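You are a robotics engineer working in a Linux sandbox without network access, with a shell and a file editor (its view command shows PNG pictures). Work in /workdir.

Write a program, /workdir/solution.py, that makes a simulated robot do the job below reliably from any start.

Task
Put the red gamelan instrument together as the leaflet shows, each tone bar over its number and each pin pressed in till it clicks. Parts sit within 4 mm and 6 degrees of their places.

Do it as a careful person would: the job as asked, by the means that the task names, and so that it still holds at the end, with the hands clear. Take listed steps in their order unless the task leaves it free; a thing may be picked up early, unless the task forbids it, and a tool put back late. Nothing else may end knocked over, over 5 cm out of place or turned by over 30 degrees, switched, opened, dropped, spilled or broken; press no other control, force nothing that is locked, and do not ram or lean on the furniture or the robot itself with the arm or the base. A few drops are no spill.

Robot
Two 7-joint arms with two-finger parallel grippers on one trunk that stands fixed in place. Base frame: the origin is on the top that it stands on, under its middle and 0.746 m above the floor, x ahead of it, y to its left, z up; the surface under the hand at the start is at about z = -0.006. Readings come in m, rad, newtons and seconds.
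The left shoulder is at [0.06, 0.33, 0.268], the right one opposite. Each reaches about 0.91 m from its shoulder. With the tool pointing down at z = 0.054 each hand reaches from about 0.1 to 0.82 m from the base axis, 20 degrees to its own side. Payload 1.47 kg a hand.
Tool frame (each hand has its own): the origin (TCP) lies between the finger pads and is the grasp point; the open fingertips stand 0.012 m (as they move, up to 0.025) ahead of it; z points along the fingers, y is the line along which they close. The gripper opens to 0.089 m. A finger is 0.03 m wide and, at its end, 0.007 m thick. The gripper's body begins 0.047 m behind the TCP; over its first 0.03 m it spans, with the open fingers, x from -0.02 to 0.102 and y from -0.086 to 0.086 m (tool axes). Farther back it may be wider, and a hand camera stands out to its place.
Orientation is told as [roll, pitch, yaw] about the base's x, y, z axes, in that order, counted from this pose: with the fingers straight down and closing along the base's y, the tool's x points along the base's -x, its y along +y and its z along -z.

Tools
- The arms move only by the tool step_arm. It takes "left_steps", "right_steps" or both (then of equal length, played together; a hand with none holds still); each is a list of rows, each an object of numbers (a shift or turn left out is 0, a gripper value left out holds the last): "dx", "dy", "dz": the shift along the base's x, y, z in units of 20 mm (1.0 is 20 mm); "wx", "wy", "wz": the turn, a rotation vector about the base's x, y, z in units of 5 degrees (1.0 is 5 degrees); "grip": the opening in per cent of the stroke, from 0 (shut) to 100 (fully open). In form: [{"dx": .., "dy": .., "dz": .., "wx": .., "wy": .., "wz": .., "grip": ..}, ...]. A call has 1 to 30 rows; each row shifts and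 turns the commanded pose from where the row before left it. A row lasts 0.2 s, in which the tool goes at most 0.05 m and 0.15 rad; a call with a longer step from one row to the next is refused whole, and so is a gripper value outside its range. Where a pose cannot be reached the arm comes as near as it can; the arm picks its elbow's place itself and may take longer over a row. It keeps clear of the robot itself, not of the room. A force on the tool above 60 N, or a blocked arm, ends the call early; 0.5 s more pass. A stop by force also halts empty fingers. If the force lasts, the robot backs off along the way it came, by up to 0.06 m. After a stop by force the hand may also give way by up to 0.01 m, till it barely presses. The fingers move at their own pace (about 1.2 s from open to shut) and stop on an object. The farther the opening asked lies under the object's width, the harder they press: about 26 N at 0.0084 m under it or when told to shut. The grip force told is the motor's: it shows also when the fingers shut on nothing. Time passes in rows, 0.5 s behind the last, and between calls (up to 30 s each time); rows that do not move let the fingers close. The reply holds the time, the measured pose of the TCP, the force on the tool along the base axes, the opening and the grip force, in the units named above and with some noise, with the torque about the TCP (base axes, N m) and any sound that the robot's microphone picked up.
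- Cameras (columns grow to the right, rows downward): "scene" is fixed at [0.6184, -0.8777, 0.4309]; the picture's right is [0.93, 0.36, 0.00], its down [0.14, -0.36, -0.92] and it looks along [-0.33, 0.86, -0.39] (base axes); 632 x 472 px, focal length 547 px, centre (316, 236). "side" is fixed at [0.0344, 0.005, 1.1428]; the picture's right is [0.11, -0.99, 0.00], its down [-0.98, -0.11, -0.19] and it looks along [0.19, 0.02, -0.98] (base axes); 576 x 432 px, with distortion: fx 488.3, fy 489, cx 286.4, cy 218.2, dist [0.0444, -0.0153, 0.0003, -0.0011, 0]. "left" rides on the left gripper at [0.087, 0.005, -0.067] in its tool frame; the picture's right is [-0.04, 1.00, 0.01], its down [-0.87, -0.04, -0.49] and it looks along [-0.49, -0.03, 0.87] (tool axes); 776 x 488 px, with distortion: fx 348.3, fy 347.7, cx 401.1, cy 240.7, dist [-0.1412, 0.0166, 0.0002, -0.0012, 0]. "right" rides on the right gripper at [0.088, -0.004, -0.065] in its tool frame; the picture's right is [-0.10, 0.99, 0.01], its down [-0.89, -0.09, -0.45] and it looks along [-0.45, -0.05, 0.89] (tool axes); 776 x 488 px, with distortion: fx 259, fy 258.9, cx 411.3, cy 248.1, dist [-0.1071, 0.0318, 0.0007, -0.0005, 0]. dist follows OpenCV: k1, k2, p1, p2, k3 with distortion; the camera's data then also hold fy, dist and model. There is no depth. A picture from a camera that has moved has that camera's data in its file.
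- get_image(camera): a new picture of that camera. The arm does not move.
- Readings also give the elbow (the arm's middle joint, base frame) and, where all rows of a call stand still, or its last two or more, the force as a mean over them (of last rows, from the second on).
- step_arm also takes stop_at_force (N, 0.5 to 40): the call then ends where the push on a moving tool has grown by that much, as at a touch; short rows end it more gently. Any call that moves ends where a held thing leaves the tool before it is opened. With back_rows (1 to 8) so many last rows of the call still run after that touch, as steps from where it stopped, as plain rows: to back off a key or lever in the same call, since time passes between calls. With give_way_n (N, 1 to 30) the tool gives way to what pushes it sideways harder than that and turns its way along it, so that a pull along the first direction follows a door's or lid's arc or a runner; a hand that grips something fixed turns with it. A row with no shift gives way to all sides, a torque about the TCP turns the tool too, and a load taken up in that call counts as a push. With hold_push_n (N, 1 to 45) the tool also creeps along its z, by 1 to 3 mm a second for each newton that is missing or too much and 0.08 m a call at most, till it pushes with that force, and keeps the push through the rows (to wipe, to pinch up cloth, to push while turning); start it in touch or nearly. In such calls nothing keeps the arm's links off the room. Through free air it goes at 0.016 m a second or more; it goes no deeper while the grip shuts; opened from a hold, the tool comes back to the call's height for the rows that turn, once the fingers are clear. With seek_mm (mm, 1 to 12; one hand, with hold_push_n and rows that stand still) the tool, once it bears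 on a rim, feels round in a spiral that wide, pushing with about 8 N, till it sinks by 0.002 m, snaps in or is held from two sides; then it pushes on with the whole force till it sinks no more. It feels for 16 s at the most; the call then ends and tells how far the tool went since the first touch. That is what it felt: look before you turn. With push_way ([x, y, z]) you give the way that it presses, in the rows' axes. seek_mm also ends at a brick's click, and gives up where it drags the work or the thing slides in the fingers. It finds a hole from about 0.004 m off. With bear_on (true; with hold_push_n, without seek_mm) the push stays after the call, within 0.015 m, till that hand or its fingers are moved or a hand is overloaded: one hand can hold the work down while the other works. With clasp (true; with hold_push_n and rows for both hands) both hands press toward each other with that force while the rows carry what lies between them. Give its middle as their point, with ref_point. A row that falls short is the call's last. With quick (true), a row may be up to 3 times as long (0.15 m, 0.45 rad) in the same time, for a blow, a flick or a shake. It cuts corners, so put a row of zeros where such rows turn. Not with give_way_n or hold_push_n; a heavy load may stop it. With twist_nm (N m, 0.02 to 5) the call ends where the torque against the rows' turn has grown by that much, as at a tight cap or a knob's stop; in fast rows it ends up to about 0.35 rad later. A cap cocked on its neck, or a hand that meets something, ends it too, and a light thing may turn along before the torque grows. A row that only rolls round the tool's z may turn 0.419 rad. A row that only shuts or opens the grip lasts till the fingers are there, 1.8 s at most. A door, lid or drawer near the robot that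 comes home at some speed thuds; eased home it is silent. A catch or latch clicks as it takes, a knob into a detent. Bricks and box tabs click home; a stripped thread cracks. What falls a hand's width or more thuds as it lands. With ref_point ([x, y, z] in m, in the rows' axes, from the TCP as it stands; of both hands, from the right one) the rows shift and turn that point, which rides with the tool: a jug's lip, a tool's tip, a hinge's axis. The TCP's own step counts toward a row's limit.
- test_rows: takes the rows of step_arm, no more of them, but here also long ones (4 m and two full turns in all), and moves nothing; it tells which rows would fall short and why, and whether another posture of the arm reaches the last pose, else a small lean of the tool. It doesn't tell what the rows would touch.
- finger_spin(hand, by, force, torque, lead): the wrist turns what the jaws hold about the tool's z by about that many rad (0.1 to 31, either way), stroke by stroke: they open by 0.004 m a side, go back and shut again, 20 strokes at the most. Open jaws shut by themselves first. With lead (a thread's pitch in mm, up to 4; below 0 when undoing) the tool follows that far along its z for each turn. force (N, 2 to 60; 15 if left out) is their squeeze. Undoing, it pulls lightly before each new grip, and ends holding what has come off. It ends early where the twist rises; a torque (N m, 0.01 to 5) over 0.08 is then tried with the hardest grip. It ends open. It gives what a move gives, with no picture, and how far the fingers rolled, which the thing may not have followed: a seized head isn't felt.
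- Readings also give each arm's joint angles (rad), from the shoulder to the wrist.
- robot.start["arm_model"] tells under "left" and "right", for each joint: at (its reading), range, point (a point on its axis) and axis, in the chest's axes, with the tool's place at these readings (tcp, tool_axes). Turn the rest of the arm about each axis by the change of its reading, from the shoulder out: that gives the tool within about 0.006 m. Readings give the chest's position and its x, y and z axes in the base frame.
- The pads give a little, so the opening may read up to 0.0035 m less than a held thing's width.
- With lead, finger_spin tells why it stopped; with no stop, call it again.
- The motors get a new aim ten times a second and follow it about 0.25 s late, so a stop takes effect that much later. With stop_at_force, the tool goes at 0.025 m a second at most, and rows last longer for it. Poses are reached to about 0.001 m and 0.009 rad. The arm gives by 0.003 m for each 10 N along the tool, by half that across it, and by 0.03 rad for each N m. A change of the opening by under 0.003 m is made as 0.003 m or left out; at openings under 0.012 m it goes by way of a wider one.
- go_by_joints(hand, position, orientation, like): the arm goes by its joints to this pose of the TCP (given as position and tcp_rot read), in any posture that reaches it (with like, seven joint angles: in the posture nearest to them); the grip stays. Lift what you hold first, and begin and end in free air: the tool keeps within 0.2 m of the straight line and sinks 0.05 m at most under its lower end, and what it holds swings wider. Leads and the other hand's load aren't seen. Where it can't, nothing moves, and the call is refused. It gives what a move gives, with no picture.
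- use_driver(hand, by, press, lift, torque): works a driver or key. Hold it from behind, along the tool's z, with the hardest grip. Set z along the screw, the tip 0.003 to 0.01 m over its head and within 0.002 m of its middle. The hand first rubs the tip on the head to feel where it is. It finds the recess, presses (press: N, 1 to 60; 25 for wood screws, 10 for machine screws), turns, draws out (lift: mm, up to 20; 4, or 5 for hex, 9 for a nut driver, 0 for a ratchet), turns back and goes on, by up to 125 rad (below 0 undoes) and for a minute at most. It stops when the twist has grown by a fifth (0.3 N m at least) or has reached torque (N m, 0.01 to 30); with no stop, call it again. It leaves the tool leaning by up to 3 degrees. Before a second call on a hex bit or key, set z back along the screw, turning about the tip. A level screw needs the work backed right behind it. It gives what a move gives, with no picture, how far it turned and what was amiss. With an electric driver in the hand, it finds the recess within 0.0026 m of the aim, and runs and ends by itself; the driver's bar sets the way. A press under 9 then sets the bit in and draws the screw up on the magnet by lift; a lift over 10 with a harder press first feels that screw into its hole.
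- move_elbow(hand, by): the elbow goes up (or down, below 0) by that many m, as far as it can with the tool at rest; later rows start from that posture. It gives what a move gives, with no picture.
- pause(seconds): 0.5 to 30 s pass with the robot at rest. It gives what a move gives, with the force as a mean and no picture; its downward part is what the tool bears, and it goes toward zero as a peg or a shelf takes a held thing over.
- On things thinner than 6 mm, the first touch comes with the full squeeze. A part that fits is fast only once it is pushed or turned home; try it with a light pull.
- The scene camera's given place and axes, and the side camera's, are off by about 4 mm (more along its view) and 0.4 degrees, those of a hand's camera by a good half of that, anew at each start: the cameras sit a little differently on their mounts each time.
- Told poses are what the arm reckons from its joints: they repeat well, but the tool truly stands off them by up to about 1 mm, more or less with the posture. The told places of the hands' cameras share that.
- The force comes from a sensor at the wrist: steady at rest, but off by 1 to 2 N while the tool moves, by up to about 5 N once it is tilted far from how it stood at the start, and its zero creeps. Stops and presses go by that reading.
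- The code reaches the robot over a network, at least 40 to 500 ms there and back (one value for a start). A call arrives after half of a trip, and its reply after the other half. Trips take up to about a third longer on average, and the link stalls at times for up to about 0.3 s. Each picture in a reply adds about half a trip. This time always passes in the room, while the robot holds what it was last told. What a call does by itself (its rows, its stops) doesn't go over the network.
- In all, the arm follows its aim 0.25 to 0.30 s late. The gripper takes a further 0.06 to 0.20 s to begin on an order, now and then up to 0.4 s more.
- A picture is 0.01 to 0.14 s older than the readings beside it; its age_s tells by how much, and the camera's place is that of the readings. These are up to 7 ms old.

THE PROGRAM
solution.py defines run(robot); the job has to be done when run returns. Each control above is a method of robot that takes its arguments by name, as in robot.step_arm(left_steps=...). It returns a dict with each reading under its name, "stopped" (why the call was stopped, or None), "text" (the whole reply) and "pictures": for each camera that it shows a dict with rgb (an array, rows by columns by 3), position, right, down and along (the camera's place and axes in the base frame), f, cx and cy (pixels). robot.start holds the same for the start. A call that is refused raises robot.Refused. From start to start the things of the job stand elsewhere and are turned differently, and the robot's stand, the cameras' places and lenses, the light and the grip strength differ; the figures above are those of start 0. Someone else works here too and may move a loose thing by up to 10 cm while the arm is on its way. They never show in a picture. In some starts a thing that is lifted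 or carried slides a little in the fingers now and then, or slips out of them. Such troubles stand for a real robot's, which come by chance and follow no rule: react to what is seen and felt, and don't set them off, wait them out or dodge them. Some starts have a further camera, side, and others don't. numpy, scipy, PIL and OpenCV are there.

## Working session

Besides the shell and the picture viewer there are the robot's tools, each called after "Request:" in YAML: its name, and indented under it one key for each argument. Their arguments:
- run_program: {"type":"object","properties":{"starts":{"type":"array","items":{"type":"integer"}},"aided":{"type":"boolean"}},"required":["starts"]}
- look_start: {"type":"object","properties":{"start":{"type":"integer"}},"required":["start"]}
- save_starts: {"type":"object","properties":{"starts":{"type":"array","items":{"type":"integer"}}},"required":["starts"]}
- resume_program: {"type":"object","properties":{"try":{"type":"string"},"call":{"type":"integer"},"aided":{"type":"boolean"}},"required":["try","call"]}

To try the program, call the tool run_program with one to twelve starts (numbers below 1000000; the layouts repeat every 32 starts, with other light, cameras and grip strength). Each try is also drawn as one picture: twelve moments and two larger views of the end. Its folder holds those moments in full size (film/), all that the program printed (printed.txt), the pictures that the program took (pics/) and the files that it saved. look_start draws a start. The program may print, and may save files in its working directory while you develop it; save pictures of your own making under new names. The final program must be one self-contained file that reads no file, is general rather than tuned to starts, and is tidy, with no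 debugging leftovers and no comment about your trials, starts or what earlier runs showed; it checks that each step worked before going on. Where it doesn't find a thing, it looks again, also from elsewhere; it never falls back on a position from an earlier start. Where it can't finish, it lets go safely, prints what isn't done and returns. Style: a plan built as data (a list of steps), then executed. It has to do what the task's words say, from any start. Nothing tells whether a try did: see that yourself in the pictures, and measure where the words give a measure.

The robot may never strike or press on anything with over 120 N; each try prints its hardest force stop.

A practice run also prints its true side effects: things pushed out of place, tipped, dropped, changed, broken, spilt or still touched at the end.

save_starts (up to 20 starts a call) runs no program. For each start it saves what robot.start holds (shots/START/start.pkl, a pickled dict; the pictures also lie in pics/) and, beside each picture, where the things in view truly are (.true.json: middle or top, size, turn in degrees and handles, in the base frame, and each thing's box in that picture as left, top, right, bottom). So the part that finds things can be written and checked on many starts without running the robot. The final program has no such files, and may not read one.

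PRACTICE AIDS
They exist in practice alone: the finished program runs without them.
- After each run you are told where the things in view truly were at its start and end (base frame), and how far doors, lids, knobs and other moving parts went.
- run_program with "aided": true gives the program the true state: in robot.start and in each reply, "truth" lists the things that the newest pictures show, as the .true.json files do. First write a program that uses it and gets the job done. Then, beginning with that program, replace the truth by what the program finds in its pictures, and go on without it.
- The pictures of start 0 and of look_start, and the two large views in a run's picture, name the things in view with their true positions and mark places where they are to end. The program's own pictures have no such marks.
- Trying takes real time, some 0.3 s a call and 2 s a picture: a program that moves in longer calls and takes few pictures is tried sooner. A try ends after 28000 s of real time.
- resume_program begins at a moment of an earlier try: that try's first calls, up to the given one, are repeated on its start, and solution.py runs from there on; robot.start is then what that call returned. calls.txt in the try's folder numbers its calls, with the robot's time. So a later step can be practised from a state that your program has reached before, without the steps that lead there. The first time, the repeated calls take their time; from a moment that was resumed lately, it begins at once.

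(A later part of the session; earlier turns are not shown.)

View /workdir/v/a.png

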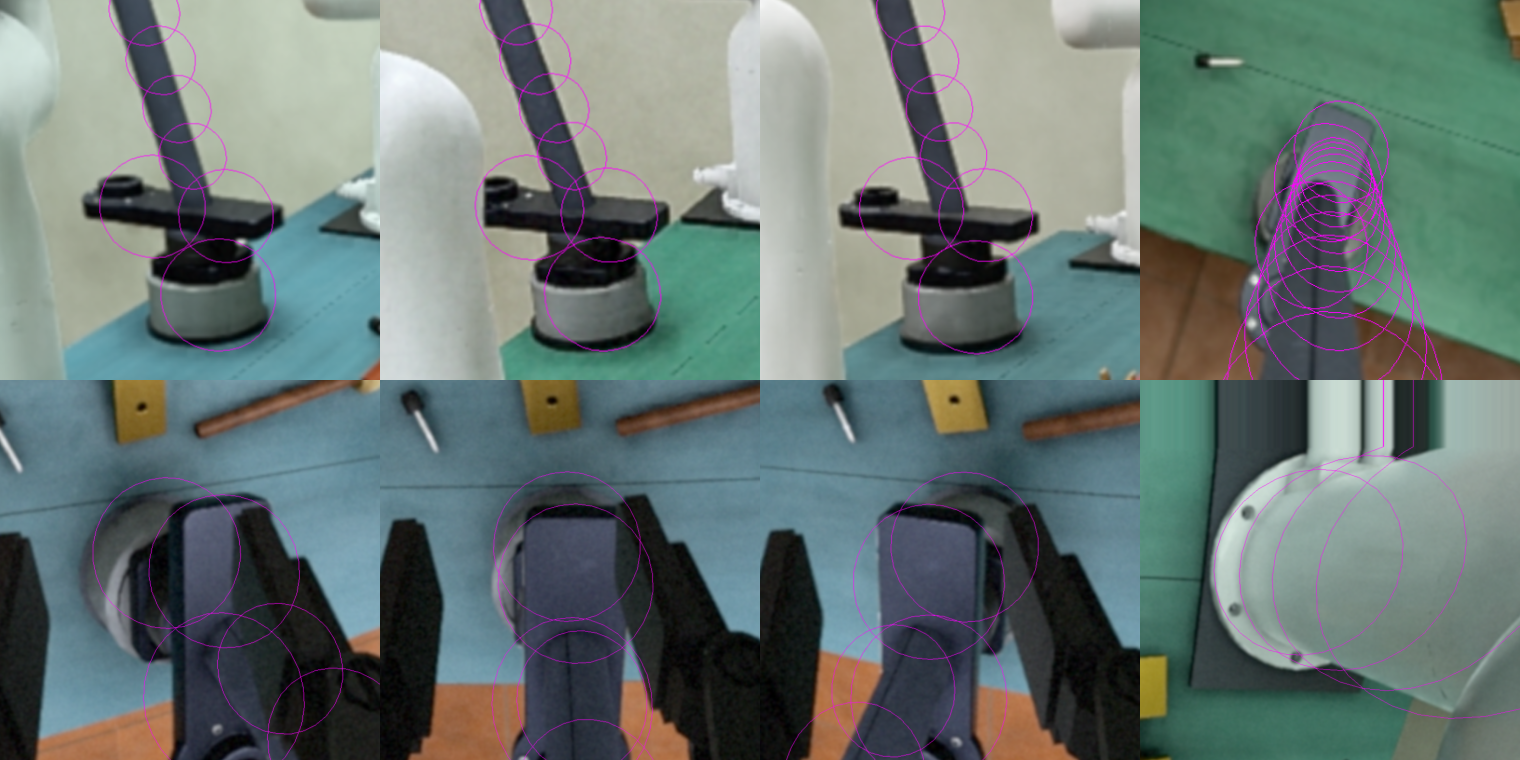

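```bash
cd /workdir && ls && wc -l src/*.py && cat build.py && cat src/00_geometry.py src/10_arm.py src/20_view.py
```

```text
build.py
cam.py
data.py
dev.py
ed.py
exp
mont.py
pics
py
runs
shots
solution.py
src
start0
tap.py
tru.py
v
  120 src/00_geometry.py
  125 src/10_arm.py
  146 src/20_view.py
   99 src/25_shape.py
   38 src/30_trough.py
  270 src/40_kinds.py
  147 src/50_room.py
  204 src/60_body.py
   97 src/70_stock.py
  142 src/80_planner.py
  220 src/90_job.py
 1608 total
"""python3 build.py [final] [key=value ...]   (dev options: until=sim s, resume=checkpoint, code=file)"""
import glob,sys,os
src=''.join(open(f).read() for f in sorted(glob.glob('/workdir/src/*.py')))
if 'final' not in sys.argv:
    opt=dict(a.split('=',1) for a in sys.argv[1:])
    if 'until' in opt: opt['until']=float(opt['until'])
    if 'code' in opt: opt['code']=open(opt['code']).read()
    if 'resume' in opt: opt['resume']=os.path.abspath(opt['resume'])
    src+=f'\nOPT = {opt!r}\n'+open('/workdir/tap.py').read()
compile(src,'solution.py','exec'); open('/workdir/solution.py','w').write(src); print(len(src.splitlines()),'lines')
import itertools
from collections import namedtuple
from contextlib import suppress

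import cv2
import numpy as np
from scipy import ndimage
from scipy.spatial import ConvexHull, KDTree
from scipy.spatial.transform import Rotation

MM, DEGREE, FAR = 0.001, np.pi / 180, 9.0
HANDS = ("left", "right")
OTHER = {"left": "right", "right": "left"}
EX, EY, EZ = np.eye(3)


class Setback(Exception):
    """A step did not work out; it may be tried again."""


class NoWay(Setback):
    """An arm cannot get to where it was to go."""


# --------------------------------------------------------------------------
# Geometry. Poses are 4 x 4 matrices; all helpers take stacks of them, too.
# --------------------------------------------------------------------------

def norm(v):
    return np.linalg.norm(v, axis=-1)


def unit(v):
    v = np.asarray(v, float)
    return v / np.maximum(norm(v), 1e-12)[..., None]


def pose(rot=np.eye(3), at=(0, 0, 0)):
    rot, at = np.asarray(rot), np.asarray(at)
    out = np.zeros(np.broadcast_shapes(rot.shape[:-2], at.shape[:-1]) + (4, 4))
    out[..., :3, :3], out[..., :3, 3], out[..., 3, 3] = rot, at, 1
    return out


def inv(frames):
    return np.linalg.inv(frames)


def carry(frames, points):
    """Points given in the frames, told in the frames' parent."""
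    return np.asarray(points) @ np.swapaxes(frames[..., :3, :3], -1, -2) + (
        frames[..., None, :3, 3] if np.ndim(points) > 1 else frames[..., :3, 3])


def shifted(frames, by):
    return pose(at=by) @ frames


def turn(axis, angle):
    """Rotation matrices about unit axes."""
    k = np.cross(np.eye(3), np.asarray(axis, float)[..., None, :])
    angle = np.asarray(angle, float)[..., None, None]
    return np.eye(3) + np.sin(angle) * k + (1 - np.cos(angle)) * k @ k


def axes(z, x):
    """Rotation matrices with the given z axis and an x axis as near as can be to x."""
    z = unit(z)
    y = unit(np.cross(z, x))
    return np.stack(np.broadcast_arrays(np.cross(y, z), y, z), -1)


def nudge(twist):
    """The pose that shifts by twist[:3] and turns by the rotation vector twist[3:6]."""
    return pose(turn(unit(twist[..., 3:6]), norm(twist[..., 3:6])), twist[..., :3])


def heading(angle):
    return np.stack([np.cos(angle), np.sin(angle), np.zeros_like(angle)], -1)


def angle_between(a, b):
    trace = np.sum(a[..., :3, :3] * b[..., :3, :3], axis=(-1, -2))
    return np.arccos(np.clip((trace - 1) / 2, -1, 1))


def combos(*values):
    """All combinations of the values, as one array for each argument."""
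    return [g.ravel() for g in np.meshgrid(*values, indexing="ij")]


def around(count):
    return np.arange(count) * 2 * np.pi / count


def box(xs, ys, zs):
    return np.stack(combos(xs, ys, zs), 1).astype(float)


class Solid:
    """A convex body, given by points."""

    def __init__(self, points):
        hull = ConvexHull(points)
        self.corners = np.asarray(points)[hull.vertices]
        planes = np.unique(hull.equations.round(6), axis=0)
        self.normals, self.offsets = planes[:, :3], planes[:, 3]

    def distance(self, points):
        """A lower bound of the distance; below 0 inside."""
        return (points @ self.normals.T + self.offsets).max(-1)

    def hit(self, eye, rays):
        """How far each ray goes before it meets the body."""
        slope = rays @ self.normals.T
        cross = -(self.normals @ eye + self.offsets) / np.where(np.abs(slope) < 1e-9, 1e-9, slope)
        enter, leave = np.where(slope < 0, cross, 0).max(-1), np.where(slope >= 0, cross, FAR).min(-1)
        return np.where(np.maximum(enter, 0) < leave, enter, FAR)


# --------------------------------------------------------------------------
# The robot's body
# --------------------------------------------------------------------------

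TOOL_DOWN = np.diag([-1.0, 1.0, -1.0])
STROKE = 0.089
FINGER_HALF = 0.0155
MAST = np.array([[0.02, 0, 0.03, 0.055], [0.035, 0, 0.105, 0.05], [-0.04, 0, 0.105, 0.055]]
                + [[0.01 - 0.28 * h, 0, 0.13 + h, 0.035] for h in np.arange(0, 0.9, 0.05)])


def tip_reach(opening):
    """How far the fingertips stand ahead of the TCP; the fingers swing on 55 mm links."""
    return np.sqrt(0.055 ** 2 - (opening / 2 - 0.009) ** 2) - 0.0299


def hand_boxes(opening, margin):
    """Convex pieces of the fingers and the palm, in the tool frame."""
    half, tip, wide = opening / 2, tip_reach(opening), (-FINGER_HALF - margin, FINGER_HALF + margin)
    root = box(wide, (half - margin, half + 0.013 + 2 * margin), [tip - 0.04])
    finger = np.concatenate([root, box(wide, (half - margin, half + 0.008 + margin), [tip + margin])])
    link = np.concatenate([root, box(wide, (0, 0.06 + 0.6 * half + margin), (-0.042 - 0.3 * half, -0.075))])
    return [finger, link, finger * [1, -1, 1], link * [1, -1, 1], box((-0.027, 0.038), (-0.056, 0.056), (-0.044, -0.15))]


def hand_points(openings):
    """Points on the fingers, the palm and the camera for each opening, in the tool frame."""
    half, tip = openings[:, None] / 2, tip_reach(openings)[:, None]
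    out, back = np.array([(0, 0), (3, 0), (6, 0), (6, 7), (12, 13), (12, 21), (12, 30), (13, 39)]).T * MM
    share = np.linspace(0.2, 1, 5)
    y = np.c_[half + out, (1 - share) * (half + 0.013) + share * (0.058 + 0.68 * half)]
    z = np.c_[tip - back, (1 - share) * (tip - 0.039) + share * (-0.041 - 0.45 * half)]
    sides = [np.stack([np.full_like(y, x), side * y, z], -1) for x in np.linspace(-1, 1, 5) * FINGER_HALF for side in (1, -1)]
    palm = np.concatenate([box((-0.025, 0.005, 0.035), np.linspace(-0.053, 0.053, 5), [-0.046]),
                           box((0.075, 0.114), (-0.022, 0.022), [-0.066]), box([-0.058], (-0.018, 0.018), [-0.084])])
    return np.concatenate(sides + [np.broadcast_to(palm, (len(y),) + palm.shape)], 1)


def hand_balls(opening):
    """Balls (x, y, z, radius) that cover the hand, in the tool frame; the first six are the fingers'."""
    half = opening / 2
    pairs = [(0, half + 0.005, tip_reach(opening) - 0.012, 0.019), (0, half + 0.018, -0.022, 0.023),
             (0, 0.042 + 0.66 * half, -0.052, 0.02), (0.005, 0.025, -0.075, 0.037), (0, 0.015, -0.125, 0.042)]
    single = [(0, 0, -0.18, 0.05), (-0.042, 0, -0.103, 0.027), (0.094, 0, -0.083, 0.025), (0.06, 0, -0.11, 0.018)]
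    return np.array([(x, side * y, z, r) for x, y, z, r in pairs for side in (1, -1)] + single)


def place_balls(frames, balls):
    centres = carry(frames, balls[:, :3])
    return np.concatenate([centres, np.broadcast_to(balls[:, 3:], centres.shape[:-1] + (1,))], -1)


def ball_gap(a, b):
    """The least gap between two sets of balls."""
    a, b = a[..., :, None, :], b[..., None, :, :]
    return (norm(a[..., :3] - b[..., :3]) - a[..., 3] - b[..., 3]).min((-1, -2))


class Arm:
    """Kinematics and bulk of one arm. Postures come in stacks of shape (n, 7)."""

    def __init__(self, name, start):
        model, chest = start["arm_model"][name], np.array(start["chest position"])
        self.at, self.range = np.array(model["at"]), np.array(model["range"])
        self.points, self.axes = np.array(model["point"]) + chest, unit(model["axis"])
        tool_axes = np.array(model["tool_axes"])
        self.tool = pose(axes(tool_axes[2], tool_axes[0]), np.array(model["tcp"]) + chest)
        self.sense = np.sign(self.axes[0, 2])
        self.shoulder = self.points[0]
        self.column = np.array([[*self.shoulder[:2], z, 0.056] for z in np.arange(0, 0.29, 0.04)])
        self.berth = np.concatenate([self.column, [[*self.shoulder, 0.125]]])

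    def chain(self, q):
        """The tool's pose, and each joint's point and axis."""
        link, points, joint_axes = np.tile(np.eye(4), (len(q), 1, 1)), [], []
        for point, axis, angle in zip(self.points, self.axes, (q - self.at).T):
            points.append(carry(link, point))
            joint_axes.append(link[:, :3, :3] @ axis)
            rot = turn(axis, angle)
            link = link @ pose(rot, point - rot @ point)
        return link @ self.tool, np.stack(points, 1), np.stack(joint_axes, 1)

    def solve(self, goals, seed=None):
        """Elbow-up postures for the tool poses, and which of them are good."""
        if seed is None:
            wrist = carry(goals, -0.25 * EZ) - self.shoulder
            q = np.tile([0, -0.1, 0, 2.0, 0, 1.1, 0], (len(goals), 1)).astype(float)
            q[:, 0] = self.sense * np.arctan2(wrist[:, 1], wrist[:, 0])
        else:
            q = np.array(np.broadcast_to(seed, (len(goals), 7)))
        moving, todo = [0, 1, 3, 4, 5], np.arange(len(q))
        for _ in range(30):
            tool, points, joint_axes = self.chain(q[todo])
            tcp, z = tool[:, None, :3, 3], tool[:, None, :3, 2]
            error = np.concatenate([goals[todo, :3, 3] - tcp[:, 0], 0.3 * (goals[todo, :3, 2] - z[:, 0])], 1)
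            jac = np.concatenate([np.cross(joint_axes, tcp - points), 0.3 * np.cross(joint_axes, z)], 2)[:, moving]
            step = np.linalg.solve(jac @ jac.transpose(0, 2, 1) + 1e-4 * np.eye(5), jac @ error[..., None])[..., 0]
            q[np.ix_(todo, moving)] += step / np.maximum(1, np.abs(step).max(1, keepdims=True) / 0.35)
            q[:, :6] = np.clip(q[:, :6], self.range[:6, 0] + 0.12, self.range[:6, 1] - 0.12)
            todo = todo[norm(error) > 2e-4]
            if not len(todo):
                break
        tool, _, joint_axes = self.chain(q)
        have, want = tool[:, :3, 0], goals[:, :3, 0]
        q[:, 6] += np.arctan2(np.sum(np.cross(have, want) * joint_axes[:, 6], 1), np.sum(have * want, 1))
        if seed is None:
            q[:, 6] = (q[:, 6] + np.pi) % (2 * np.pi) - np.pi
        good = (np.abs(q[:, 6]) < self.range[6, 1] - 0.12) & (q[:, 3] > 0.75)
        good &= (np.abs(q[:, 5]) > 0.2) | (np.abs(q[:, 4]) < 0.2)
        good[todo] = False
        return q, good

    def link_balls(self, q):
        """Balls that cover the links; the first five are the upper arm's."""
        _, p, a = self.chain(q)
        upper, fore = p[:, 2] - p[:, 1], self.sense * a[:, 4]
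        balls = [(p[:, 1] + 0.06 * a[:, 1], 0.06), (p[:, 1] + 0.2 * upper + 0.065 * a[:, 1], 0.055),
                 (p[:, 1] + 0.4 * upper + 0.03 * a[:, 1], 0.075), (p[:, 1] + 0.62 * upper, 0.055),
                 (p[:, 1] + 0.82 * upper - 0.015 * a[:, 3], 0.055), (p[:, 3], 0.06), (p[:, 3] - 0.06 * a[:, 3], 0.055),
                 (p[:, 4] - 0.26 * fore - 0.04 * a[:, 3], 0.065), (p[:, 4] - 0.18 * fore, 0.05),
                 (p[:, 4] - 0.1 * fore - 0.02 * a[:, 5], 0.06), (p[:, 4], 0.055), (p[:, 4] - 0.045 * a[:, 5], 0.05),
                 (p[:, 6] - 0.09 * self.sense * a[:, 6], 0.055)]
        return np.stack([np.c_[centre, np.full(len(q), radius)] for centre, radius in balls], 1)


# --------------------------------------------------------------------------
# Pictures, and fitting shapes to them
# --------------------------------------------------------------------------

RED, GREEN, BLUE = np.eye(3)


def pick(image, pixels):
    """The image's values at the pixels, interpolated."""
    flat = pixels.reshape(-1, 2).astype(np.float32)
    padded = np.resize(flat, (len(flat) // 512 + 1, 512, 2))
    values = cv2.remap(image, padded, None, cv2.INTER_LINEAR, borderMode=cv2.BORDER_REPLICATE)
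    return values.reshape((-1,) + image.shape[2:])[:len(flat)].reshape(pixels.shape[:-1] + image.shape[2:])


class View:
    """A picture with its camera, and how far it sees before a known solid or ball is in the way."""

    def __init__(self, camera, picture, solids, balls):
        self.camera = camera
        self.rgb = cv2.GaussianBlur(picture["rgb"].astype(np.float32), (0, 0), 0.6)
        self.log = np.log(self.rgb + 12)
        self.size = np.array(self.rgb.shape[1::-1])
        self.frame = pose(axes(picture["along"], picture["right"]), picture["position"])
        self.focal = np.array([picture["f"], picture.get("fy", picture["f"])])
        self.centre = np.array([picture["cx"], picture["cy"]])
        self.lens = picture.get("dist", np.zeros(5))
        r2 = np.arange(0, 6, 0.02)
        self.rim = r2[np.cumprod(1 + 3 * self.lens[0] * r2 + 5 * self.lens[1] * r2 ** 2 > 0.25) > 0][-1]
        self.fan = self.rays(np.stack(np.meshgrid(*(np.arange(1.5, n + 4, 4) for n in self.size)), -1))
        along = self.fan @ (balls[:, :3] - self.eye).T
        chord = along ** 2 - norm(balls[:, :3] - self.eye) ** 2 + balls[:, 3] ** 2
        self.depth = np.where((chord > 0) & (along > 0), along - np.sqrt(np.abs(chord)), FAR).min(-1)
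        self.block(solids)

    def correct(self, fix, gains):
        self.frame, self.fan = self.frame @ fix, self.fan @ (self.frame @ fix @ inv(self.frame))[:3, :3].T
        self.log = np.log(self.rgb * np.float32(gains) + 12)

    def block(self, solids):
        for solid in solids:
            self.depth = np.minimum(self.depth, solid.hit(self.eye, self.fan))

    @property
    def eye(self):
        return self.frame[:3, 3]

    def bend(self, xy):
        k1, k2, p1, p2, k3 = self.lens
        x, y = xy[..., 0], xy[..., 1]
        r2 = x * x + y * y
        gain = 1 + r2 * (k1 + r2 * (k2 + r2 * k3)) + 2 * (p1 * y + p2 * x)
        return np.stack([x * gain + p2 * r2, y * gain + p1 * r2], -1)

    def project(self, points):
        local = (points - self.eye) @ self.frame[:3, :3]
        xy = local[..., :2] / np.maximum(local[..., 2:], 1e-4)
        inside = (xy * xy).sum(-1, keepdims=True) < self.rim
        return np.where(inside, self.bend(xy * inside) * self.focal + self.centre, -1e3)

    def rays(self, pixels):
        xy = want = (np.asarray(pixels) - self.centre) / self.focal
        for _ in range(20):
            xy = np.clip(xy + want - self.bend(xy), -2.5, 2.5)
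        return unit(xy @ self.frame[:3, :2].T + self.frame[:3, 2])

    def at_height(self, pixels, z):
        rays = self.rays(pixels)
        return self.eye + rays * ((z - self.eye[2]) / np.minimum(rays[..., 2], -1e-3))[..., None]

    def sees(self, points, pixels=None):
        pixels = self.project(points) if pixels is None else pixels
        within = np.clip(pixels, 4, self.size - 5)
        cells = within.astype(int) // 4
        return (within == pixels).all(-1) & (norm(points - self.eye) < self.depth[cells[..., 1], cells[..., 0]] + 0.008)

    def colour(self, points):
        return pick(self.log, self.project(points))


def outline(corners, step, closed=True):
    """Short segments (n, 2, 3) along a polygon in the plane z = 0; its inside lies to their left."""
    corners = np.c_[np.asarray(corners, float), np.zeros(len(corners))]
    segments = []
    for a, b in zip(corners, np.roll(corners, -1, 0)[:len(corners) - (not closed)]):
        points = np.linspace(a, b, max(round(norm(b - a) / step), 1) + 1)
        segments.append(np.stack([points[:-1], points[1:]], 1))
    return np.concatenate(segments)


def rectangle(half_x, half_y, step):
    return outline([(-half_x, -half_y), (half_x, -half_y), (half_x, half_y), (-half_x, half_y)], step)


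def circle(radius, count):
    return outline(radius / np.cos(np.pi / count) * heading(around(count))[:, :2], 1.0)


def find_edges(view, segments, tints, reach):
    """For each segment: the nearest clear edge within reach (pixels), its normal and a weight.

    A segment's tint is the mix of colours that is higher inside.
    """
    ends = view.project(segments)
    normal = unit(ends[:, 1] - ends[:, 0])[:, ::-1] * [-1, 1]
    steps = np.arange(-reach - 1.5, reach + 1.6, 0.5)
    profile = np.sqrt(pick(view.rgb, ends.mean(1)[:, None] + steps[:, None] * normal[:, None]) + 20)
    change = profile[:, :-4] - profile[:, 4:]
    agrees = (unit(change / profile[:, 2:-2]) * unit(tints)[:, None]).sum(-1)
    strength = norm(change) * np.clip(0.15 + agrees, 0, 0.7)
    before, at, after = strength[:, :-2], strength[:, 1:-1], strength[:, 2:]
    peaks = at * (at >= before) * (at > after)
    best = np.arange(len(at)), np.argmax(peaks * np.exp(-0.7 * (steps[3:-3] / reach) ** 2), 1)
    offset = steps[3:-3][best[1]] + 0.25 * (after - before)[best] / np.maximum((2 * at - before - after)[best], 1e-6)
    weight = np.clip(peaks[best] - 0.2, 0, 1) * view.sees(segments.mean(1))
    return ends.mean(1) + (offset * (weight > 0))[:, None] * normal, normal, weight


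def fit_edges(views, model, tints, spread, reaches):
    """Fits model(params, view), which gives segments, to the pictures' edges.

    The params start at zero and are expected within spread. Returns them, and the share of the
    segments in sight that lie on an edge.
    """
    spread = np.asarray(spread, float)
    params = np.zeros(len(spread))
    for reach in reaches:
        misses, slopes, weights = [], [], []
        for view in views:
            edges, normal, weight = find_edges(view, model(params, view), tints, reach)
            trials = [params, *(params + np.diag(1e-3 * spread))]
            pixels = view.project(np.array([model(trial, view).mean(1) for trial in trials]))
            miss = ((edges - pixels) * normal).sum(-1)
            misses.append(miss[0])
            slopes.append((miss[0] - miss[1:]).T * 1e3)
            weights.append(weight * (np.abs(miss[0] - miss[1:]).max(0) < 0.5))
        miss, slope, weight = (np.concatenate(v) for v in (misses, slopes, weights))
        step = np.zeros(len(spread))
        for width in np.geomspace(reach, 0.2 * reach + 0.1, 6):
            weighted = slope.T * weight / (1 + ((miss - slope @ step) / width) ** 2) ** 2
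            step = np.linalg.solve(weighted @ slope + np.eye(len(step)), weighted @ miss - params / spread)
        params = params + step * spread
    in_sight = sum(view.sees(model(params, view).mean(1)).sum() for view in views)
    return params, np.sum((weight > 0.1) & (np.abs(miss - slope @ step) < 1)) / max(in_sight, 8)
```

```bash
cd /workdir && cat src/25_shape.py src/30_trough.py src/40_kinds.py
```

```text
class Paint:
    """A surface colour: the mix (tint) in which it stands out, and its bounds.

    The bounds are those of a third of the log brightness, log red/green and log green/blue.
    """
    MEASURES = np.array([[1 / 9, 1, 0], [1 / 9, -1, 1], [1 / 9, 0, -1]])

    def __init__(self, tint, low=(-FAR,) * 3, high=(FAR,) * 3):
        self.tint, self.low, self.high = np.array(tint), np.array(low), np.array(high)

    def suits(self, colours):
        measures = colours @ self.MEASURES
        return np.clip(1 - np.maximum(self.low - measures, measures - self.high).max(-1) / 0.15, 0, 1)


class Shape:
    """How a thing looks: outlines in its xy plane, drawn out along z or, if round, spun about y.

    Each piece is (segments, paint, depth, half, wall): how far the paint reaches inward, half the
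    piece's thickness, and whether it is a wall rather than a mark on the two faces. Pieces of the
    sunk paint may be hidden in a hole while the thing stands upright.
    """

    def __init__(self, pieces, scale=1.0, is_round=False, lenience=0.05, sunk=None):
        self.is_round, self.lenience = is_round, lenience
        self.sunk = np.array([piece[1] is sunk for piece in pieces])
        self.segments = scale * np.concatenate([piece[0] for piece in pieces])
        paints, depth, self.wall = (np.array([p[k] for p in pieces for _ in p[0]]) for k in (1, 2, 4))
        half = np.concatenate([np.broadcast_to(p[3], p[0].shape[:2]) for p in pieces])
        self.paint = Paint(*zip(*((p.tint, p.low, p.high) for p in paints)))
        self.depth, self.half = scale * depth, scale * half
        self.middles, self.lengths = self.segments.mean(1), norm(self.segments[:, 1] - self.segments[:, 0])
        self.normals = np.cross(self.segments[:, 1] - self.segments[:, 0], EZ)
        joined = norm(self.segments[:, 0] - np.roll(self.segments[:, 1], 1, 0)) < 1e-6
        self.joins = np.arange(len(joined))[:, None] - np.c_[joined, 0 * joined]
        self.centre = (self.middles.min(0) + self.middles.max(0)) / 2
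        self.radius = norm(self.middles - self.centre).max()
        self.members = np.repeat(np.eye(len(pieces)), [len(piece[0]) for piece in pieces], 0)
        self.members /= self.members.sum(0)

    def edges(self, frames, eye):
        """The segments that show from the eye."""
        if self.is_round:
            spun = axes(frames[..., :3, 1], eye - frames[..., :3, 3])[..., [1, 2, 0]]
            frames = pose(spun, frames[..., :3, 3])
        eye = (eye - frames[..., None, :3, 3]) @ frames[..., :3, :3]
        front = np.where(eye[..., 2] >= 0, 1, -1)
        wall_shows = self.wall & (((eye - self.middles) * self.normals).sum(-1) > 0)
        z = self.half * np.where(wall_shows, -front, front)[..., self.joins]
        local = self.segments + z[..., None] * EZ
        local = np.where(front[..., None, None] > 0, local, local[..., ::-1, :])
        return carry(frames, local.reshape(local.shape[:-3] + (-1, 3))).reshape(local.shape)

    def match(self, views, frames, width):
        """How well the pictures show the thing at each pose, up to 1; every piece has to show."""
        total, count = np.zeros(frames.shape[:-2] + (1,)), 0.15
        for view in views:
            segments = self.edges(frames, view.eye)
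            ends = view.project(segments)
            middle, along = (ends[..., 0, :] + ends[..., 1, :]) / 2, ends[..., 1, :] - ends[..., 0, :]
            zoom = view.focal[0] / norm(frames[..., None, None, :3, 3] - view.eye)
            outward = unit(along)[..., ::-1] * [-1, 1] * zoom
            inside = pick(view.log, middle - outward * np.minimum(width, self.depth)[:, None])
            contrast = ((inside - pick(view.log, middle + outward * width)) * self.paint.tint).sum(-1)
            shows = np.maximum(np.tanh(contrast), -0.2) * self.paint.suits(inside)
            seen = view.sees(segments[..., 0, :], middle) * norm(along) / (zoom[..., 0] * self.lengths)
            total, count = total + (shows * seen) @ self.members, count + seen @ self.members
        credit = 0.4 * self.sunk * (frames[..., 2, 1:2] > 0.8)
        return np.exp(np.log(np.maximum(total / count, credit) + self.lenience).mean(-1)) - self.lenience

    def climb(self, views, frames, widths, freedom=np.ones(6)):
        """Moves each pose to where it matches best, in random steps along the room's axes."""
        random = np.random.default_rng(0)
        for width in widths:
            twists = random.normal(size=(40, 6)) * freedom * np.repeat([0.6 * width, width / self.radius], 3)
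            twists *= random.random((40, 6)) < np.linspace(0, 0.7, 40)[:, None] ** 0.5
            pivots = pose(at=carry(frames, self.centre))[:, None]
            trials = pivots @ nudge(twists) @ inv(pivots) @ frames[:, None]
            scores = self.match(views, trials, width)
            frames = trials[np.arange(len(frames)), scores.argmax(1)]
        return frames, scores.max(1)

    def fit(self, views, frame, spread, reaches=(4, 3, 2, 2)):
        """The pose near frame that fits the pictures' edges, and the share of edges that it meets."""
        twist, share = fit_edges(views, lambda t, view: self.edges(frame @ nudge(t), view.eye), self.paint.tint, spread, reaches)
        return frame @ nudge(twist), share


def best_views(views, points, count):
    """The views that show the points most fully, nearly and steeply."""
    ways = [view.eye - points.mean(0) for view in views]
    merits = [view.sees(points).mean() ** 3 * unit(way)[2] ** 2 / norm(way) for view, way in zip(views, ways)]
    return [views[k] for k in np.argsort(merits)[::-1][:count] if merits[k] > 0.2 * max(merits)]


def top_few(frames, scores, count):
    return frames[np.argsort(-scores)[:count]]


# --------------------------------------------------------------------------
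# The things' shapes at scale 1. The trough's frame lies in the middle of its
# top: x runs from place 1 to place 7, y from the sockets to the posts.
# --------------------------------------------------------------------------

TROUGH_HALF, TROUGH_HEIGHT, ROPE_HEIGHT, MORTISE_X = (0.245, 0.075), 0.0555, 0.004, 0.222
BAR_X = (np.arange(7) - 3) * 0.058
BAR_HOLE_Y = np.linspace(0.054, 0.033, 7)


def trough_shape():
    pits = [rectangle(0.1997, 0.0138, 0.02)]
    pits += [rectangle(0.009, 0.0141, 0.005) + [x, 0, 0] for x in (-MORTISE_X, MORTISE_X)]
    pits += [rectangle(0.0027, 0.0027, 0.003) + [x, -y, 0] for x, y in zip(BAR_X, BAR_HOLE_Y)]
    rope = rectangle(0.196, 0.0031, 0.018) + [0, 0, 0.0037]
    ropes = [rope + side * (0.0335 - 0.0604 * rope[..., :1]) * EY for side in (1, -1)]
    return Shape([(rectangle(*TROUGH_HALF, 0.015), Paint(2 * RED), 0.02, 0, False),
                  (np.concatenate(pits), Paint(-2 * RED), 0.003, 0, False),
                  (np.concatenate(ropes), Paint(2 * GREEN), 0.003, 0, False)])


TROUGH = trough_shape()
TROUGH_TOP = Shape([(rectangle(*TROUGH_HALF, 0.04), Paint(RED - GREEN), 0.015, 0, False),
                    (rectangle(*TROUGH_HALF, 0.04), Paint(RED), 0.015, 0, False)])
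LEAFLET = Shape([(rectangle(0.21, 0.151, 0.03) + 0.151 * EY, Paint(RED + 0.5 * BLUE), 0.008, 0, False)])
LEAFLET_SLOPE = 60 * DEGREE
PAPER = np.array([0.043, 0.017, -0.06])
TABLE_HALF = (0.425, 0.65)
TABLE = Shape([(rectangle(*TABLE_HALF, 0.04), Paint((-3, 1.5, 1.5)), 0.03, 0, False)])


def trough_boxes():
    """The trough's body, its front shelf, the two cradles and the posts."""
    return ([box((-0.245, 0.245), (-0.075, 0.075), (-0.07, 0)), box((-0.085, 0.085), (-0.127, 0), (-0.07, -0.042))]
            + [box((x - 0.005, x + 0.005), (-0.121, -0.095), (-0.07, -0.014)) for x in (-0.035, 0.035)]
            + [box((-0.003, 0.003), (-0.003, 0.003), (0, 0.023)) + [x, y, 0] for x, y in zip(BAR_X, BAR_HOLE_Y)])


# --------------------------------------------------------------------------
# The kinds of parts: how they look, lie and are held. Each has its length along y.
# --------------------------------------------------------------------------

UPRIGHT, HALF_TURN = turn(EX, np.pi / 2), pose(turn(EZ, np.pi))
FIT, PASS, SHIFT = range(3)
GRASP = np.dtype([("use", int), ("tool", float, (4, 4)), ("width", float), ("cost", float)])
BLACK = Paint((-0.5, -1.2, -1.1), (0, -0.33, -0.12), (1.25, 0.15, 0.25))
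STEEL = Paint((1.5, -0.5, 1.5), (1.25, -0.28, -0.1), (FAR, 0.12, 0.22))
GOLD = Paint((1.2, 1.8, -1.0), (1.25, -0.15, 0.2), (FAR, 0.48, FAR))
HOLE = Paint((-1.0, -1.0, 0.5))
JADE = Paint((-1.8, 6.0, -4.2), (0, -FAR, 0.22), (FAR, -0.3, FAR))
CURL = Paint((3.0, 0, 0), (1.25, -0.45, 0.25), (FAR, 0.15, FAR))
WOOD = Paint((2.0, 0, -1.2), (1.15, -0.05, 0.33), (FAR, 0.4, FAR))
BROWN = Paint((3.0, -3.8, 0), (1.05, 0.27, 0.2), (1.65, 0.75, FAR))


def spun_points(profile, step):
    """Points on the body that the half profile (radius, y) sweeps about y."""
    rim = np.unique(outline(profile, step, closed=False).reshape(-1, 3), axis=0)
    return carry(pose(turn(EY, around(8))), rim).reshape(-1, 3)


def drawn_points(segments, half, layers):
    """Points on the body that is the outline drawn out along z."""
    rim = segments[:, 0]
    face = np.concatenate([rim, rim.mean(0) + 0.66 * (rim - rim.mean(0)), rim.mean(0) + 0.33 * (rim - rim.mean(0))])
    return np.concatenate([face + z * EZ for z in np.linspace(-half, half, layers)])


def both_sides(profile, step, paint, depth, bulge):
    """The two pieces of a round shape that a half profile gives; seen aslant, its ends bulge."""
    right = outline(profile, step, closed=False)
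    return [(side, paint, depth, bulge * np.sqrt(np.max(side[..., 0] ** 2) - side[..., 0] ** 2), True)
            for side in (right, right[::-1, ::-1] * [-1, 1, 1])]


def spots(view, paint, size, z, wanted):
    """Where, at height z, the picture shows spots of that paint and size; the clearest first."""
    sigma = max(0.35 * size * view.focal[0] / (view.eye[2] - z), 1.0)
    value = view.log @ paint.tint.astype(np.float32)
    response = cv2.GaussianBlur(value, (0, 0), 0.6 * sigma) - cv2.GaussianBlur(value, (0, 0), 1.6 * sigma)
    response = cv2.GaussianBlur(np.clip(response, 0, 0.8) * paint.suits(view.log), (0, 0), 0.6 * sigma)
    peaks = (response == ndimage.maximum_filter(response, int(2 * sigma + 4))) & (response > 0.06)
    points = view.at_height(np.argwhere(peaks)[:, ::-1], z)
    keep = wanted(points) & view.sees(points)
    return top_few(points[keep], response[peaks][keep], 40)


class Part:
    """A part as it was last seen."""

    def __init__(self, kind, frame, score=1.0, views=()):
        self.kind, self.frame, self.score, self.views = kind, frame, score, views

    @property
    def points(self):
        return carry(self.frame, self.kind.points)

    @property
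    def corners(self):
        return carry(self.frame, box(*zip(self.kind.points.min(0), self.kind.points.max(0))))

    @property
    def centre(self):
        return carry(self.frame, self.kind.shape.centre)


def clearest(parts):
    return max(parts, key=lambda part: part.score)


class Kind:
    """What all kinds share: a clue leads to poses, which are tried against several views.

    A clue is (paint, size, poses about the spot); heights are those that a spot may have.
    A grasp is of use to FIT the part, to PASS it to the other hand, or just to SHIFT it.
    """
    view_count, heart, spins, shift_cost = 4, np.zeros(3), pose()[None], 12

    def __init__(self, scale):
        self.scale, self.family = scale, [self]

    def pinches(self, use, y, depth, x=(0,), roll=(0,), yaw=(0,), tilt=(0,), slide=(0,)):
        """Grasps that come from +z and close along x, but for these mm and degrees; first values are best."""
        lists = y, depth, x, roll, yaw, tilt, slide
        y, depth, x, roll, yaw, tilt, slide = values = np.array(combos(*lists), float)
        cost = np.array([0.03, 0.25, 0.03, 0, 0.003, 0.005, 0.06]) @ np.abs(values - values[:, :1])
        rot = turn(EY, roll * DEGREE) @ turn(EZ, yaw * DEGREE) @ turn(EX, tilt * DEGREE) @ axes(-EZ, EY)
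        tips = pose(rot, np.c_[x, y, 0 * x] * MM * self.scale) @ pose(at=np.c_[slide, 0 * x, depth] * MM * self.scale)
        tips = np.concatenate([tips, tips @ HALF_TURN])
        local = carry(inv(tips), self.points)
        between_pads = (np.abs(local[..., 0]) < FINGER_HALF + 0.0015) & (local[..., 2] < 0.002)
        low, high = local[..., 1].min(1, where=between_pads, initial=FAR), local[..., 1].max(1, where=between_pads, initial=-FAR)
        grasps = np.zeros(len(tips), GRASP)
        grasps["use"], grasps["cost"], grasps["width"] = use, np.tile(cost, 2), np.clip(high - low, 0, STROKE)
        grasps["tool"] = tips @ pose(at=np.c_[0 * low, (low + high) / 2, -tip_reach(grasps["width"])])
        return grasps[(high > low) & (high - low < STROKE - 0.01)]

    def guesses(self, views, table_z, wanted):
        """For each spot, the poses that suit its own picture best, at each height that it may have."""
        heights = table_z + self.scale * np.array(self.heights)
        for view, (paint, size, rests) in itertools.product(views, self.clues):
            for spot in spots(view, paint, size, heights[0], wanted):
                frames = shifted(rests, spot)
                scores = self.rough.match([view], frames, self.slack)
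                if scores.max() > 0.6 * self.enough:
                    ways = (heights - heights[0])[:, None] * (view.eye - spot) / (view.eye - spot)[2]
                    yield shifted(top_few(frames, scores, 4)[:, None], ways).reshape(-1, 4, 4)

    def find(self, views, table_z, wanted, tries, known=()):
        """The known parts and further ones in the wanted region, the clearest first."""
        leads, found, kept = [], list(known), []
        for frames in self.guesses(views, table_z, wanted):
            near = best_views(views, carry(frames[0], self.shape.middles), self.view_count)
            above = carry(frames, self.shape.middles)[..., 2].min(1) > table_z - 0.005
            scores = self.rough.match(near, frames, self.slack) * above
            leads.append((scores.max(), top_few(frames, scores, 3), near))
        for _, frames, near in sorted(leads, key=lambda lead: -lead[0]):
            rivals = [part.score for part in found if near and self.same(frames[0], part.frame, near)]
            if near and len(found) < tries + len(known) and len(rivals) < 2 and max(rivals, default=0) < 0.65:
                found.append(self.polish(near, frames))
        for part in sorted(found, key=lambda part: -part.score):
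            rests = -0.005 < part.points[:, 2].min() - table_z < 0.09
            if part.score > self.enough and rests and not any(self.same(part.frame, k.frame, part.views or views) for k in kept):
                kept.append(part)
        return kept

    def polish(self, views, frames):
        frames, scores = self.shape.climb(views, frames, np.geomspace(1.2 * self.slack, 0.002, 7))
        frame, _ = self.shape.fit(views, frames[scores.argmax()], [0.003] * 3 + [0.1] * 3, (3, 2, 2))
        if self.shape.is_round:
            frame = pose(axes(frame[:3, 1], EZ + 1e-6)[:, [1, 2, 0]], frame[:3, 3])
        return Part(self, frame, self.shape.match(views, frame, 0.002), views)

    def same(self, a, b, views):
        """Whether the two poses cover each other in so many views that they are one thing."""
        a, b = carry(a, self.heart), carry(b, self.heart)
        return np.mean([norm(np.cross(a - b, unit(a - view.eye))) < self.apart for view in views]) > 0.4


class Bar(Kind):
    """The frame lies in the middle; the number reads with +y as its top."""
    heights = (0.025, 0.004, 0.045, 0.063)
    slack, enough, apart = 0.004, 0.35, 0.025
    NUMBERS = [[(-5, 7), (1, 11), (1, -10), (-5, -10), (7, -10)],
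               [(-6, 7), (-2, 10.5), (3, 10), (6, 6), (4, 1), (-4, -6), (-6, -10), (7, -10)],
               [(-6, 7), (-1, 10.5), (5, 8), (5, 3), (-1, 0.5), (6, -3), (6, -7), (0, -10), (-6, -7)],
               [(8, -5), (-8, -5), (3, 11), (3.5, -11)],
               [(6, 10.5), (-4, 10.5), (-5, 1), (1, 3), (6, 0), (6, -6), (0, -10), (-6, -7)],
               [(5, 8), (0, 10.5), (-5, 6), (-6, -3), (-2, -10), (4, -9), (6, -4), (3, 2), (-5, 0)],
               [(-7, 10.5), (6, 10.5), (0, -1), (-2, -11)]]

    def __init__(self, scale, index, family):
        self.name, self.scale, self.family = f"tone bar {index + 1}", scale, family
        self.hole_y, half = scale * BAR_HOLE_Y[index], BAR_HOLE_Y[index] + 0.026
        side, end = (outline(line, 0.013, closed=False) for line in ([(0.019, -half), (0.019, half)], [(-0.019, -half), (0.019, -half)]))
        pieces = [(side, GOLD, 0.008, 0.004, True), (end, GOLD, 0.008, 0.004, True),
                  (circle(0.004, 6) - BAR_HOLE_Y[index] * EY, HOLE, 0.004, 0.004, False)]
        pieces += [(segments * [-1, -1, 1], *rest) for segments, *rest in pieces]
        self.shape, self.rough = Shape(pieces, scale), Shape(pieces[:4], scale)
        self.points = scale * drawn_points(rectangle(0.019, half, 0.004), 0.004, 2)
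        self.clues = [(HOLE, 0.008, pose(turn(EZ, around(72))) @ pose(at=self.hole_y * EY))]
        self.number = scale * (outline(np.array(self.NUMBERS[index]) * MM, MM, closed=False).mean(1) + 0.004 * EZ)
        self.grasps = np.concatenate(
            [self.pinches(FIT, y=(0, -11, 11), depth=[3]), self.pinches(SHIFT, y=(0, -22, 22, -40, 40), depth=(3, 1.5))]
            + [self.pinches(use, y=(0, -11, 11), depth=(depth, depth - 2), tilt=[side * tilt])
               for use in (FIT, SHIFT) for side in (1, -1) for tilt, depth in ((15, 0.5), (28, -3), (40, -7))])

    def polish(self, views, frames):
        """Tells the bars apart by their length, counted from the hole that gave the clue."""
        frame = top_few(*self.rough.climb(views, frames, [self.slack] * 3), 1)[0]
        trials = [(bar, frame @ pose(at=(bar.hole_y - self.hole_y) * EY)) for bar in self.family]
        trials.sort(key=lambda trial: -trial[0].shape.match(views, trial[1], self.slack))
        part = clearest([Kind.polish(bar, views, frame[None]) for bar, frame in trials[:3]])
        part.frame = max((part.frame, part.frame @ HALF_TURN), key=lambda f: part.kind.ink(views, f))
        return part

    def ink(self, views, frame):
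        """How much ink lies along the strokes of the number."""
        strokes = carry(frame, self.number)
        return -sum(view.colour(strokes)[:, :2].mean() for view in views if view.sees(frame[:3, 3]))


class Pin(Kind):
    """The frame lies in the middle of the head; the shaft points along -y."""
    name = "pin"
    heights = (0.0075, 0.016, 0.026, 0.036, 0.046, 0.075)
    slack, enough, apart = 0.003, 0.35, 0.009
    spins, shift_cost = pose(turn(EY, around(24))), 4
    HEAD = np.array([(2.5, -8), (7.5, -8), (7.5, 4), (4.5, 8), (0, 8)]) * MM
    SHAFT = np.array([(0.6, -42), (2.5, -37), (2.5, -8)]) * MM

    def __init__(self, scale):
        super().__init__(scale)
        self.shape = self.rough = Shape(both_sides(self.HEAD[:3], 0.004, BLACK, 0.005, 1) + both_sides(self.HEAD[2:], 0.006, BLACK, 0.005, 0.85)
                           + both_sides(self.SHAFT, 0.006, STEEL, 0.0025, 0), scale, True, 0.3, STEEL)
        self.points = scale * spun_points(np.concatenate([self.SHAFT, self.HEAD[1:]]), 0.003)
        lying = pose(turn(EZ, around(48)))
        leaning = pose(np.concatenate([turn(EZ, around(16)) @ turn(EX, 0.6), turn(EZ, around(12)) @ turn(EX, 1.1), [UPRIGHT]]))
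        self.clues = [(BLACK, 0.015, np.concatenate([lying, leaning])),
                      (STEEL, 0.005, np.concatenate([lying @ pose(at=y * EY) for y in np.arange(0.012, 0.04, 0.005)]))]
        self.grasps = np.concatenate([
            self.pinches(FIT, y=[0], depth=[5.5], roll=range(0, 180, 15), tilt=[-90]),
            self.pinches(PASS, y=(-28, -33, -39, -44), depth=(6, 4.5, 3), roll=(0, -10, 10, -20, 20, -30, 30), tilt=(0, -12, 12, 25)),
            self.pinches(SHIFT, y=(-10,), depth=(6, 4, 2, 0), roll=(0, -14, 14, -26, 26), yaw=(0, 90, 20, -20, 45, -45, 70, -70),
                         slide=(0, -5, 5, -10, 10, -14, 14)),
            self.pinches(SHIFT, y=(0, 8, 15), depth=(6, 4), roll=(0, -14, 14), tilt=(0, -20, -40, -60))])


class Scroll(Kind):
    """The frame lies in the middle of the shoulder; the tenon points along -y, the head leans to -x."""
    name = "scroll"
    heights, view_count, heart = (0.035, 0.021, 0.05, 0.065), 6, np.array([-0.01, 0.034, 0])
    slack, enough, apart = 0.006, 0.33, 0.03
    BODY = np.array([(15.5, 0), (15.5, 19), (7, 34), (5.5, 40), (4.5, 56), (0, 63), (-9, 70.5), (-15, 71.5),
                     (-25, 69.5), (-30, 67), (-36, 56), (-38, 47), (-33, 28), (-20, 13), (-15.5, 0)]) * MM
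    TENON = np.array([(-8.8, -1), (-8.8, -18), (-6.8, -22), (6.8, -22), (8.8, -18), (8.8, -1)]) * MM

    def __init__(self, scale):
        super().__init__(scale)
        angle = np.linspace(1, 11.35 ** 1.6, 18) ** (1 / 1.6)
        curl = (2.55 + angle[:, None] * 5 / np.pi) * heading(angle)[:, :2] + (-17.6, 50.6)
        line = outline(np.concatenate([curl, [(0, 5)]]) * MM, 0.009, closed=False)
        edge = 0.0009 * unit(np.cross(line[:, 1] - line[:, 0], EZ))[:, None]
        self.shape = self.rough = Shape([(outline(self.BODY, 0.009, closed=False), JADE, 0.008, 0.02, True),
                            (outline(self.TENON, 0.006), WOOD, 0.006, 0.0137, True),
                            (np.concatenate([line + edge, (line - edge)[:, ::-1]]), CURL, 0.0009, 0.02, False)], scale, False, 1, WOOD)
        self.points = scale * np.concatenate([drawn_points(outline(self.BODY, 0.004), 0.02, 9),
                                              drawn_points(outline(self.TENON, 0.004), 0.0137, 6)])
        tips = np.concatenate([turn(EX, np.array([0, np.pi])), [UPRIGHT], turn(EY, np.array([1, -1]) * np.pi / 2)])
        rests = pose((turn(EZ, around(24))[:, None] @ tips).reshape(-1, 3, 3))
        self.clues = [(JADE, 0.05, rests @ pose(at=-self.heart))]
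        self.grasps = np.concatenate([
            self.pinches(FIT, x=[-12], y=[55], depth=(12, 7), roll=[90], tilt=(-90, -70, -110)),
            self.pinches(PASS, y=(-20, -24), depth=(12, 7), roll=(0, 90, 180, 270)),
            self.pinches(SHIFT, x=[-15], y=(48, 56), depth=(8, 0), roll=(0, 180), yaw=range(-60, 61, 30), tilt=(0, -25, 25)),
            self.pinches(SHIFT, x=[-12], y=(38, 50), depth=(4, -4), roll=[90], tilt=range(-180, 180, 20))])

    def polish(self, views, frames):
        """A scroll may lean any way, and looks much alike when turned round: all turns are tried, twice."""
        turns = np.concatenate([self.clues[0][2], pose(Rotation.random(500, 0).as_matrix()) @ pose(at=-self.heart)])
        hits = [super().polish(views, frames)]
        for _ in range(2):
            if 0.7 * self.enough < clearest(hits).score < 0.7:
                frames = shifted(turns, carry(clearest(hits).frame, self.heart))
                frames = top_few(frames, self.shape.match(views, frames, self.slack), 16)
                frames = top_few(*self.shape.climb(views, frames, [self.slack] * 4), 3)
                hits += [Kind.polish(self, views, frame[None]) for frame in frames]
        return clearest(hits)


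class Mallet(Kind):
    """The frame lies in the middle; the head is at +y."""
    name = "mallet"
    heights = (0.022, 0.017, 0.028, 0.036)
    slack, enough, apart, spins = 0.005, 0.4, 0.05, pose(turn(EY, around(36)))
    HANDLE = np.array([(0, -90), (6.5, -89), (6.5, 65)]) * MM
    HEAD = np.array([(6.5, 65), (12, 65), (17.5, 73), (17.5, 82), (12, 90), (0, 90)]) * MM

    def __init__(self, scale):
        super().__init__(scale)
        self.shape = self.rough = Shape(both_sides(self.HANDLE, 0.014, BROWN, 0.005, 1)
                           + both_sides(self.HEAD, 0.007, WOOD, 0.008, 0.75), scale, True)
        self.points = scale * spun_points(np.concatenate([self.HANDLE, self.HEAD[1:]]), 0.004)
        self.clues = [(WOOD, 0.028, pose(turn(EZ, around(90))) @ pose(at=-0.0775 * scale * EY))]
        self.grasps = np.concatenate([self.pinches(FIT, y=(14, 8, 2), depth=(7, 5), roll=(0, -10, 10, -20, 20)),
                                      self.pinches(SHIFT, y=(30, 44, 0, -25), depth=(6, 4), roll=(0, -20, 20), tilt=(0, -20, 20))])
```

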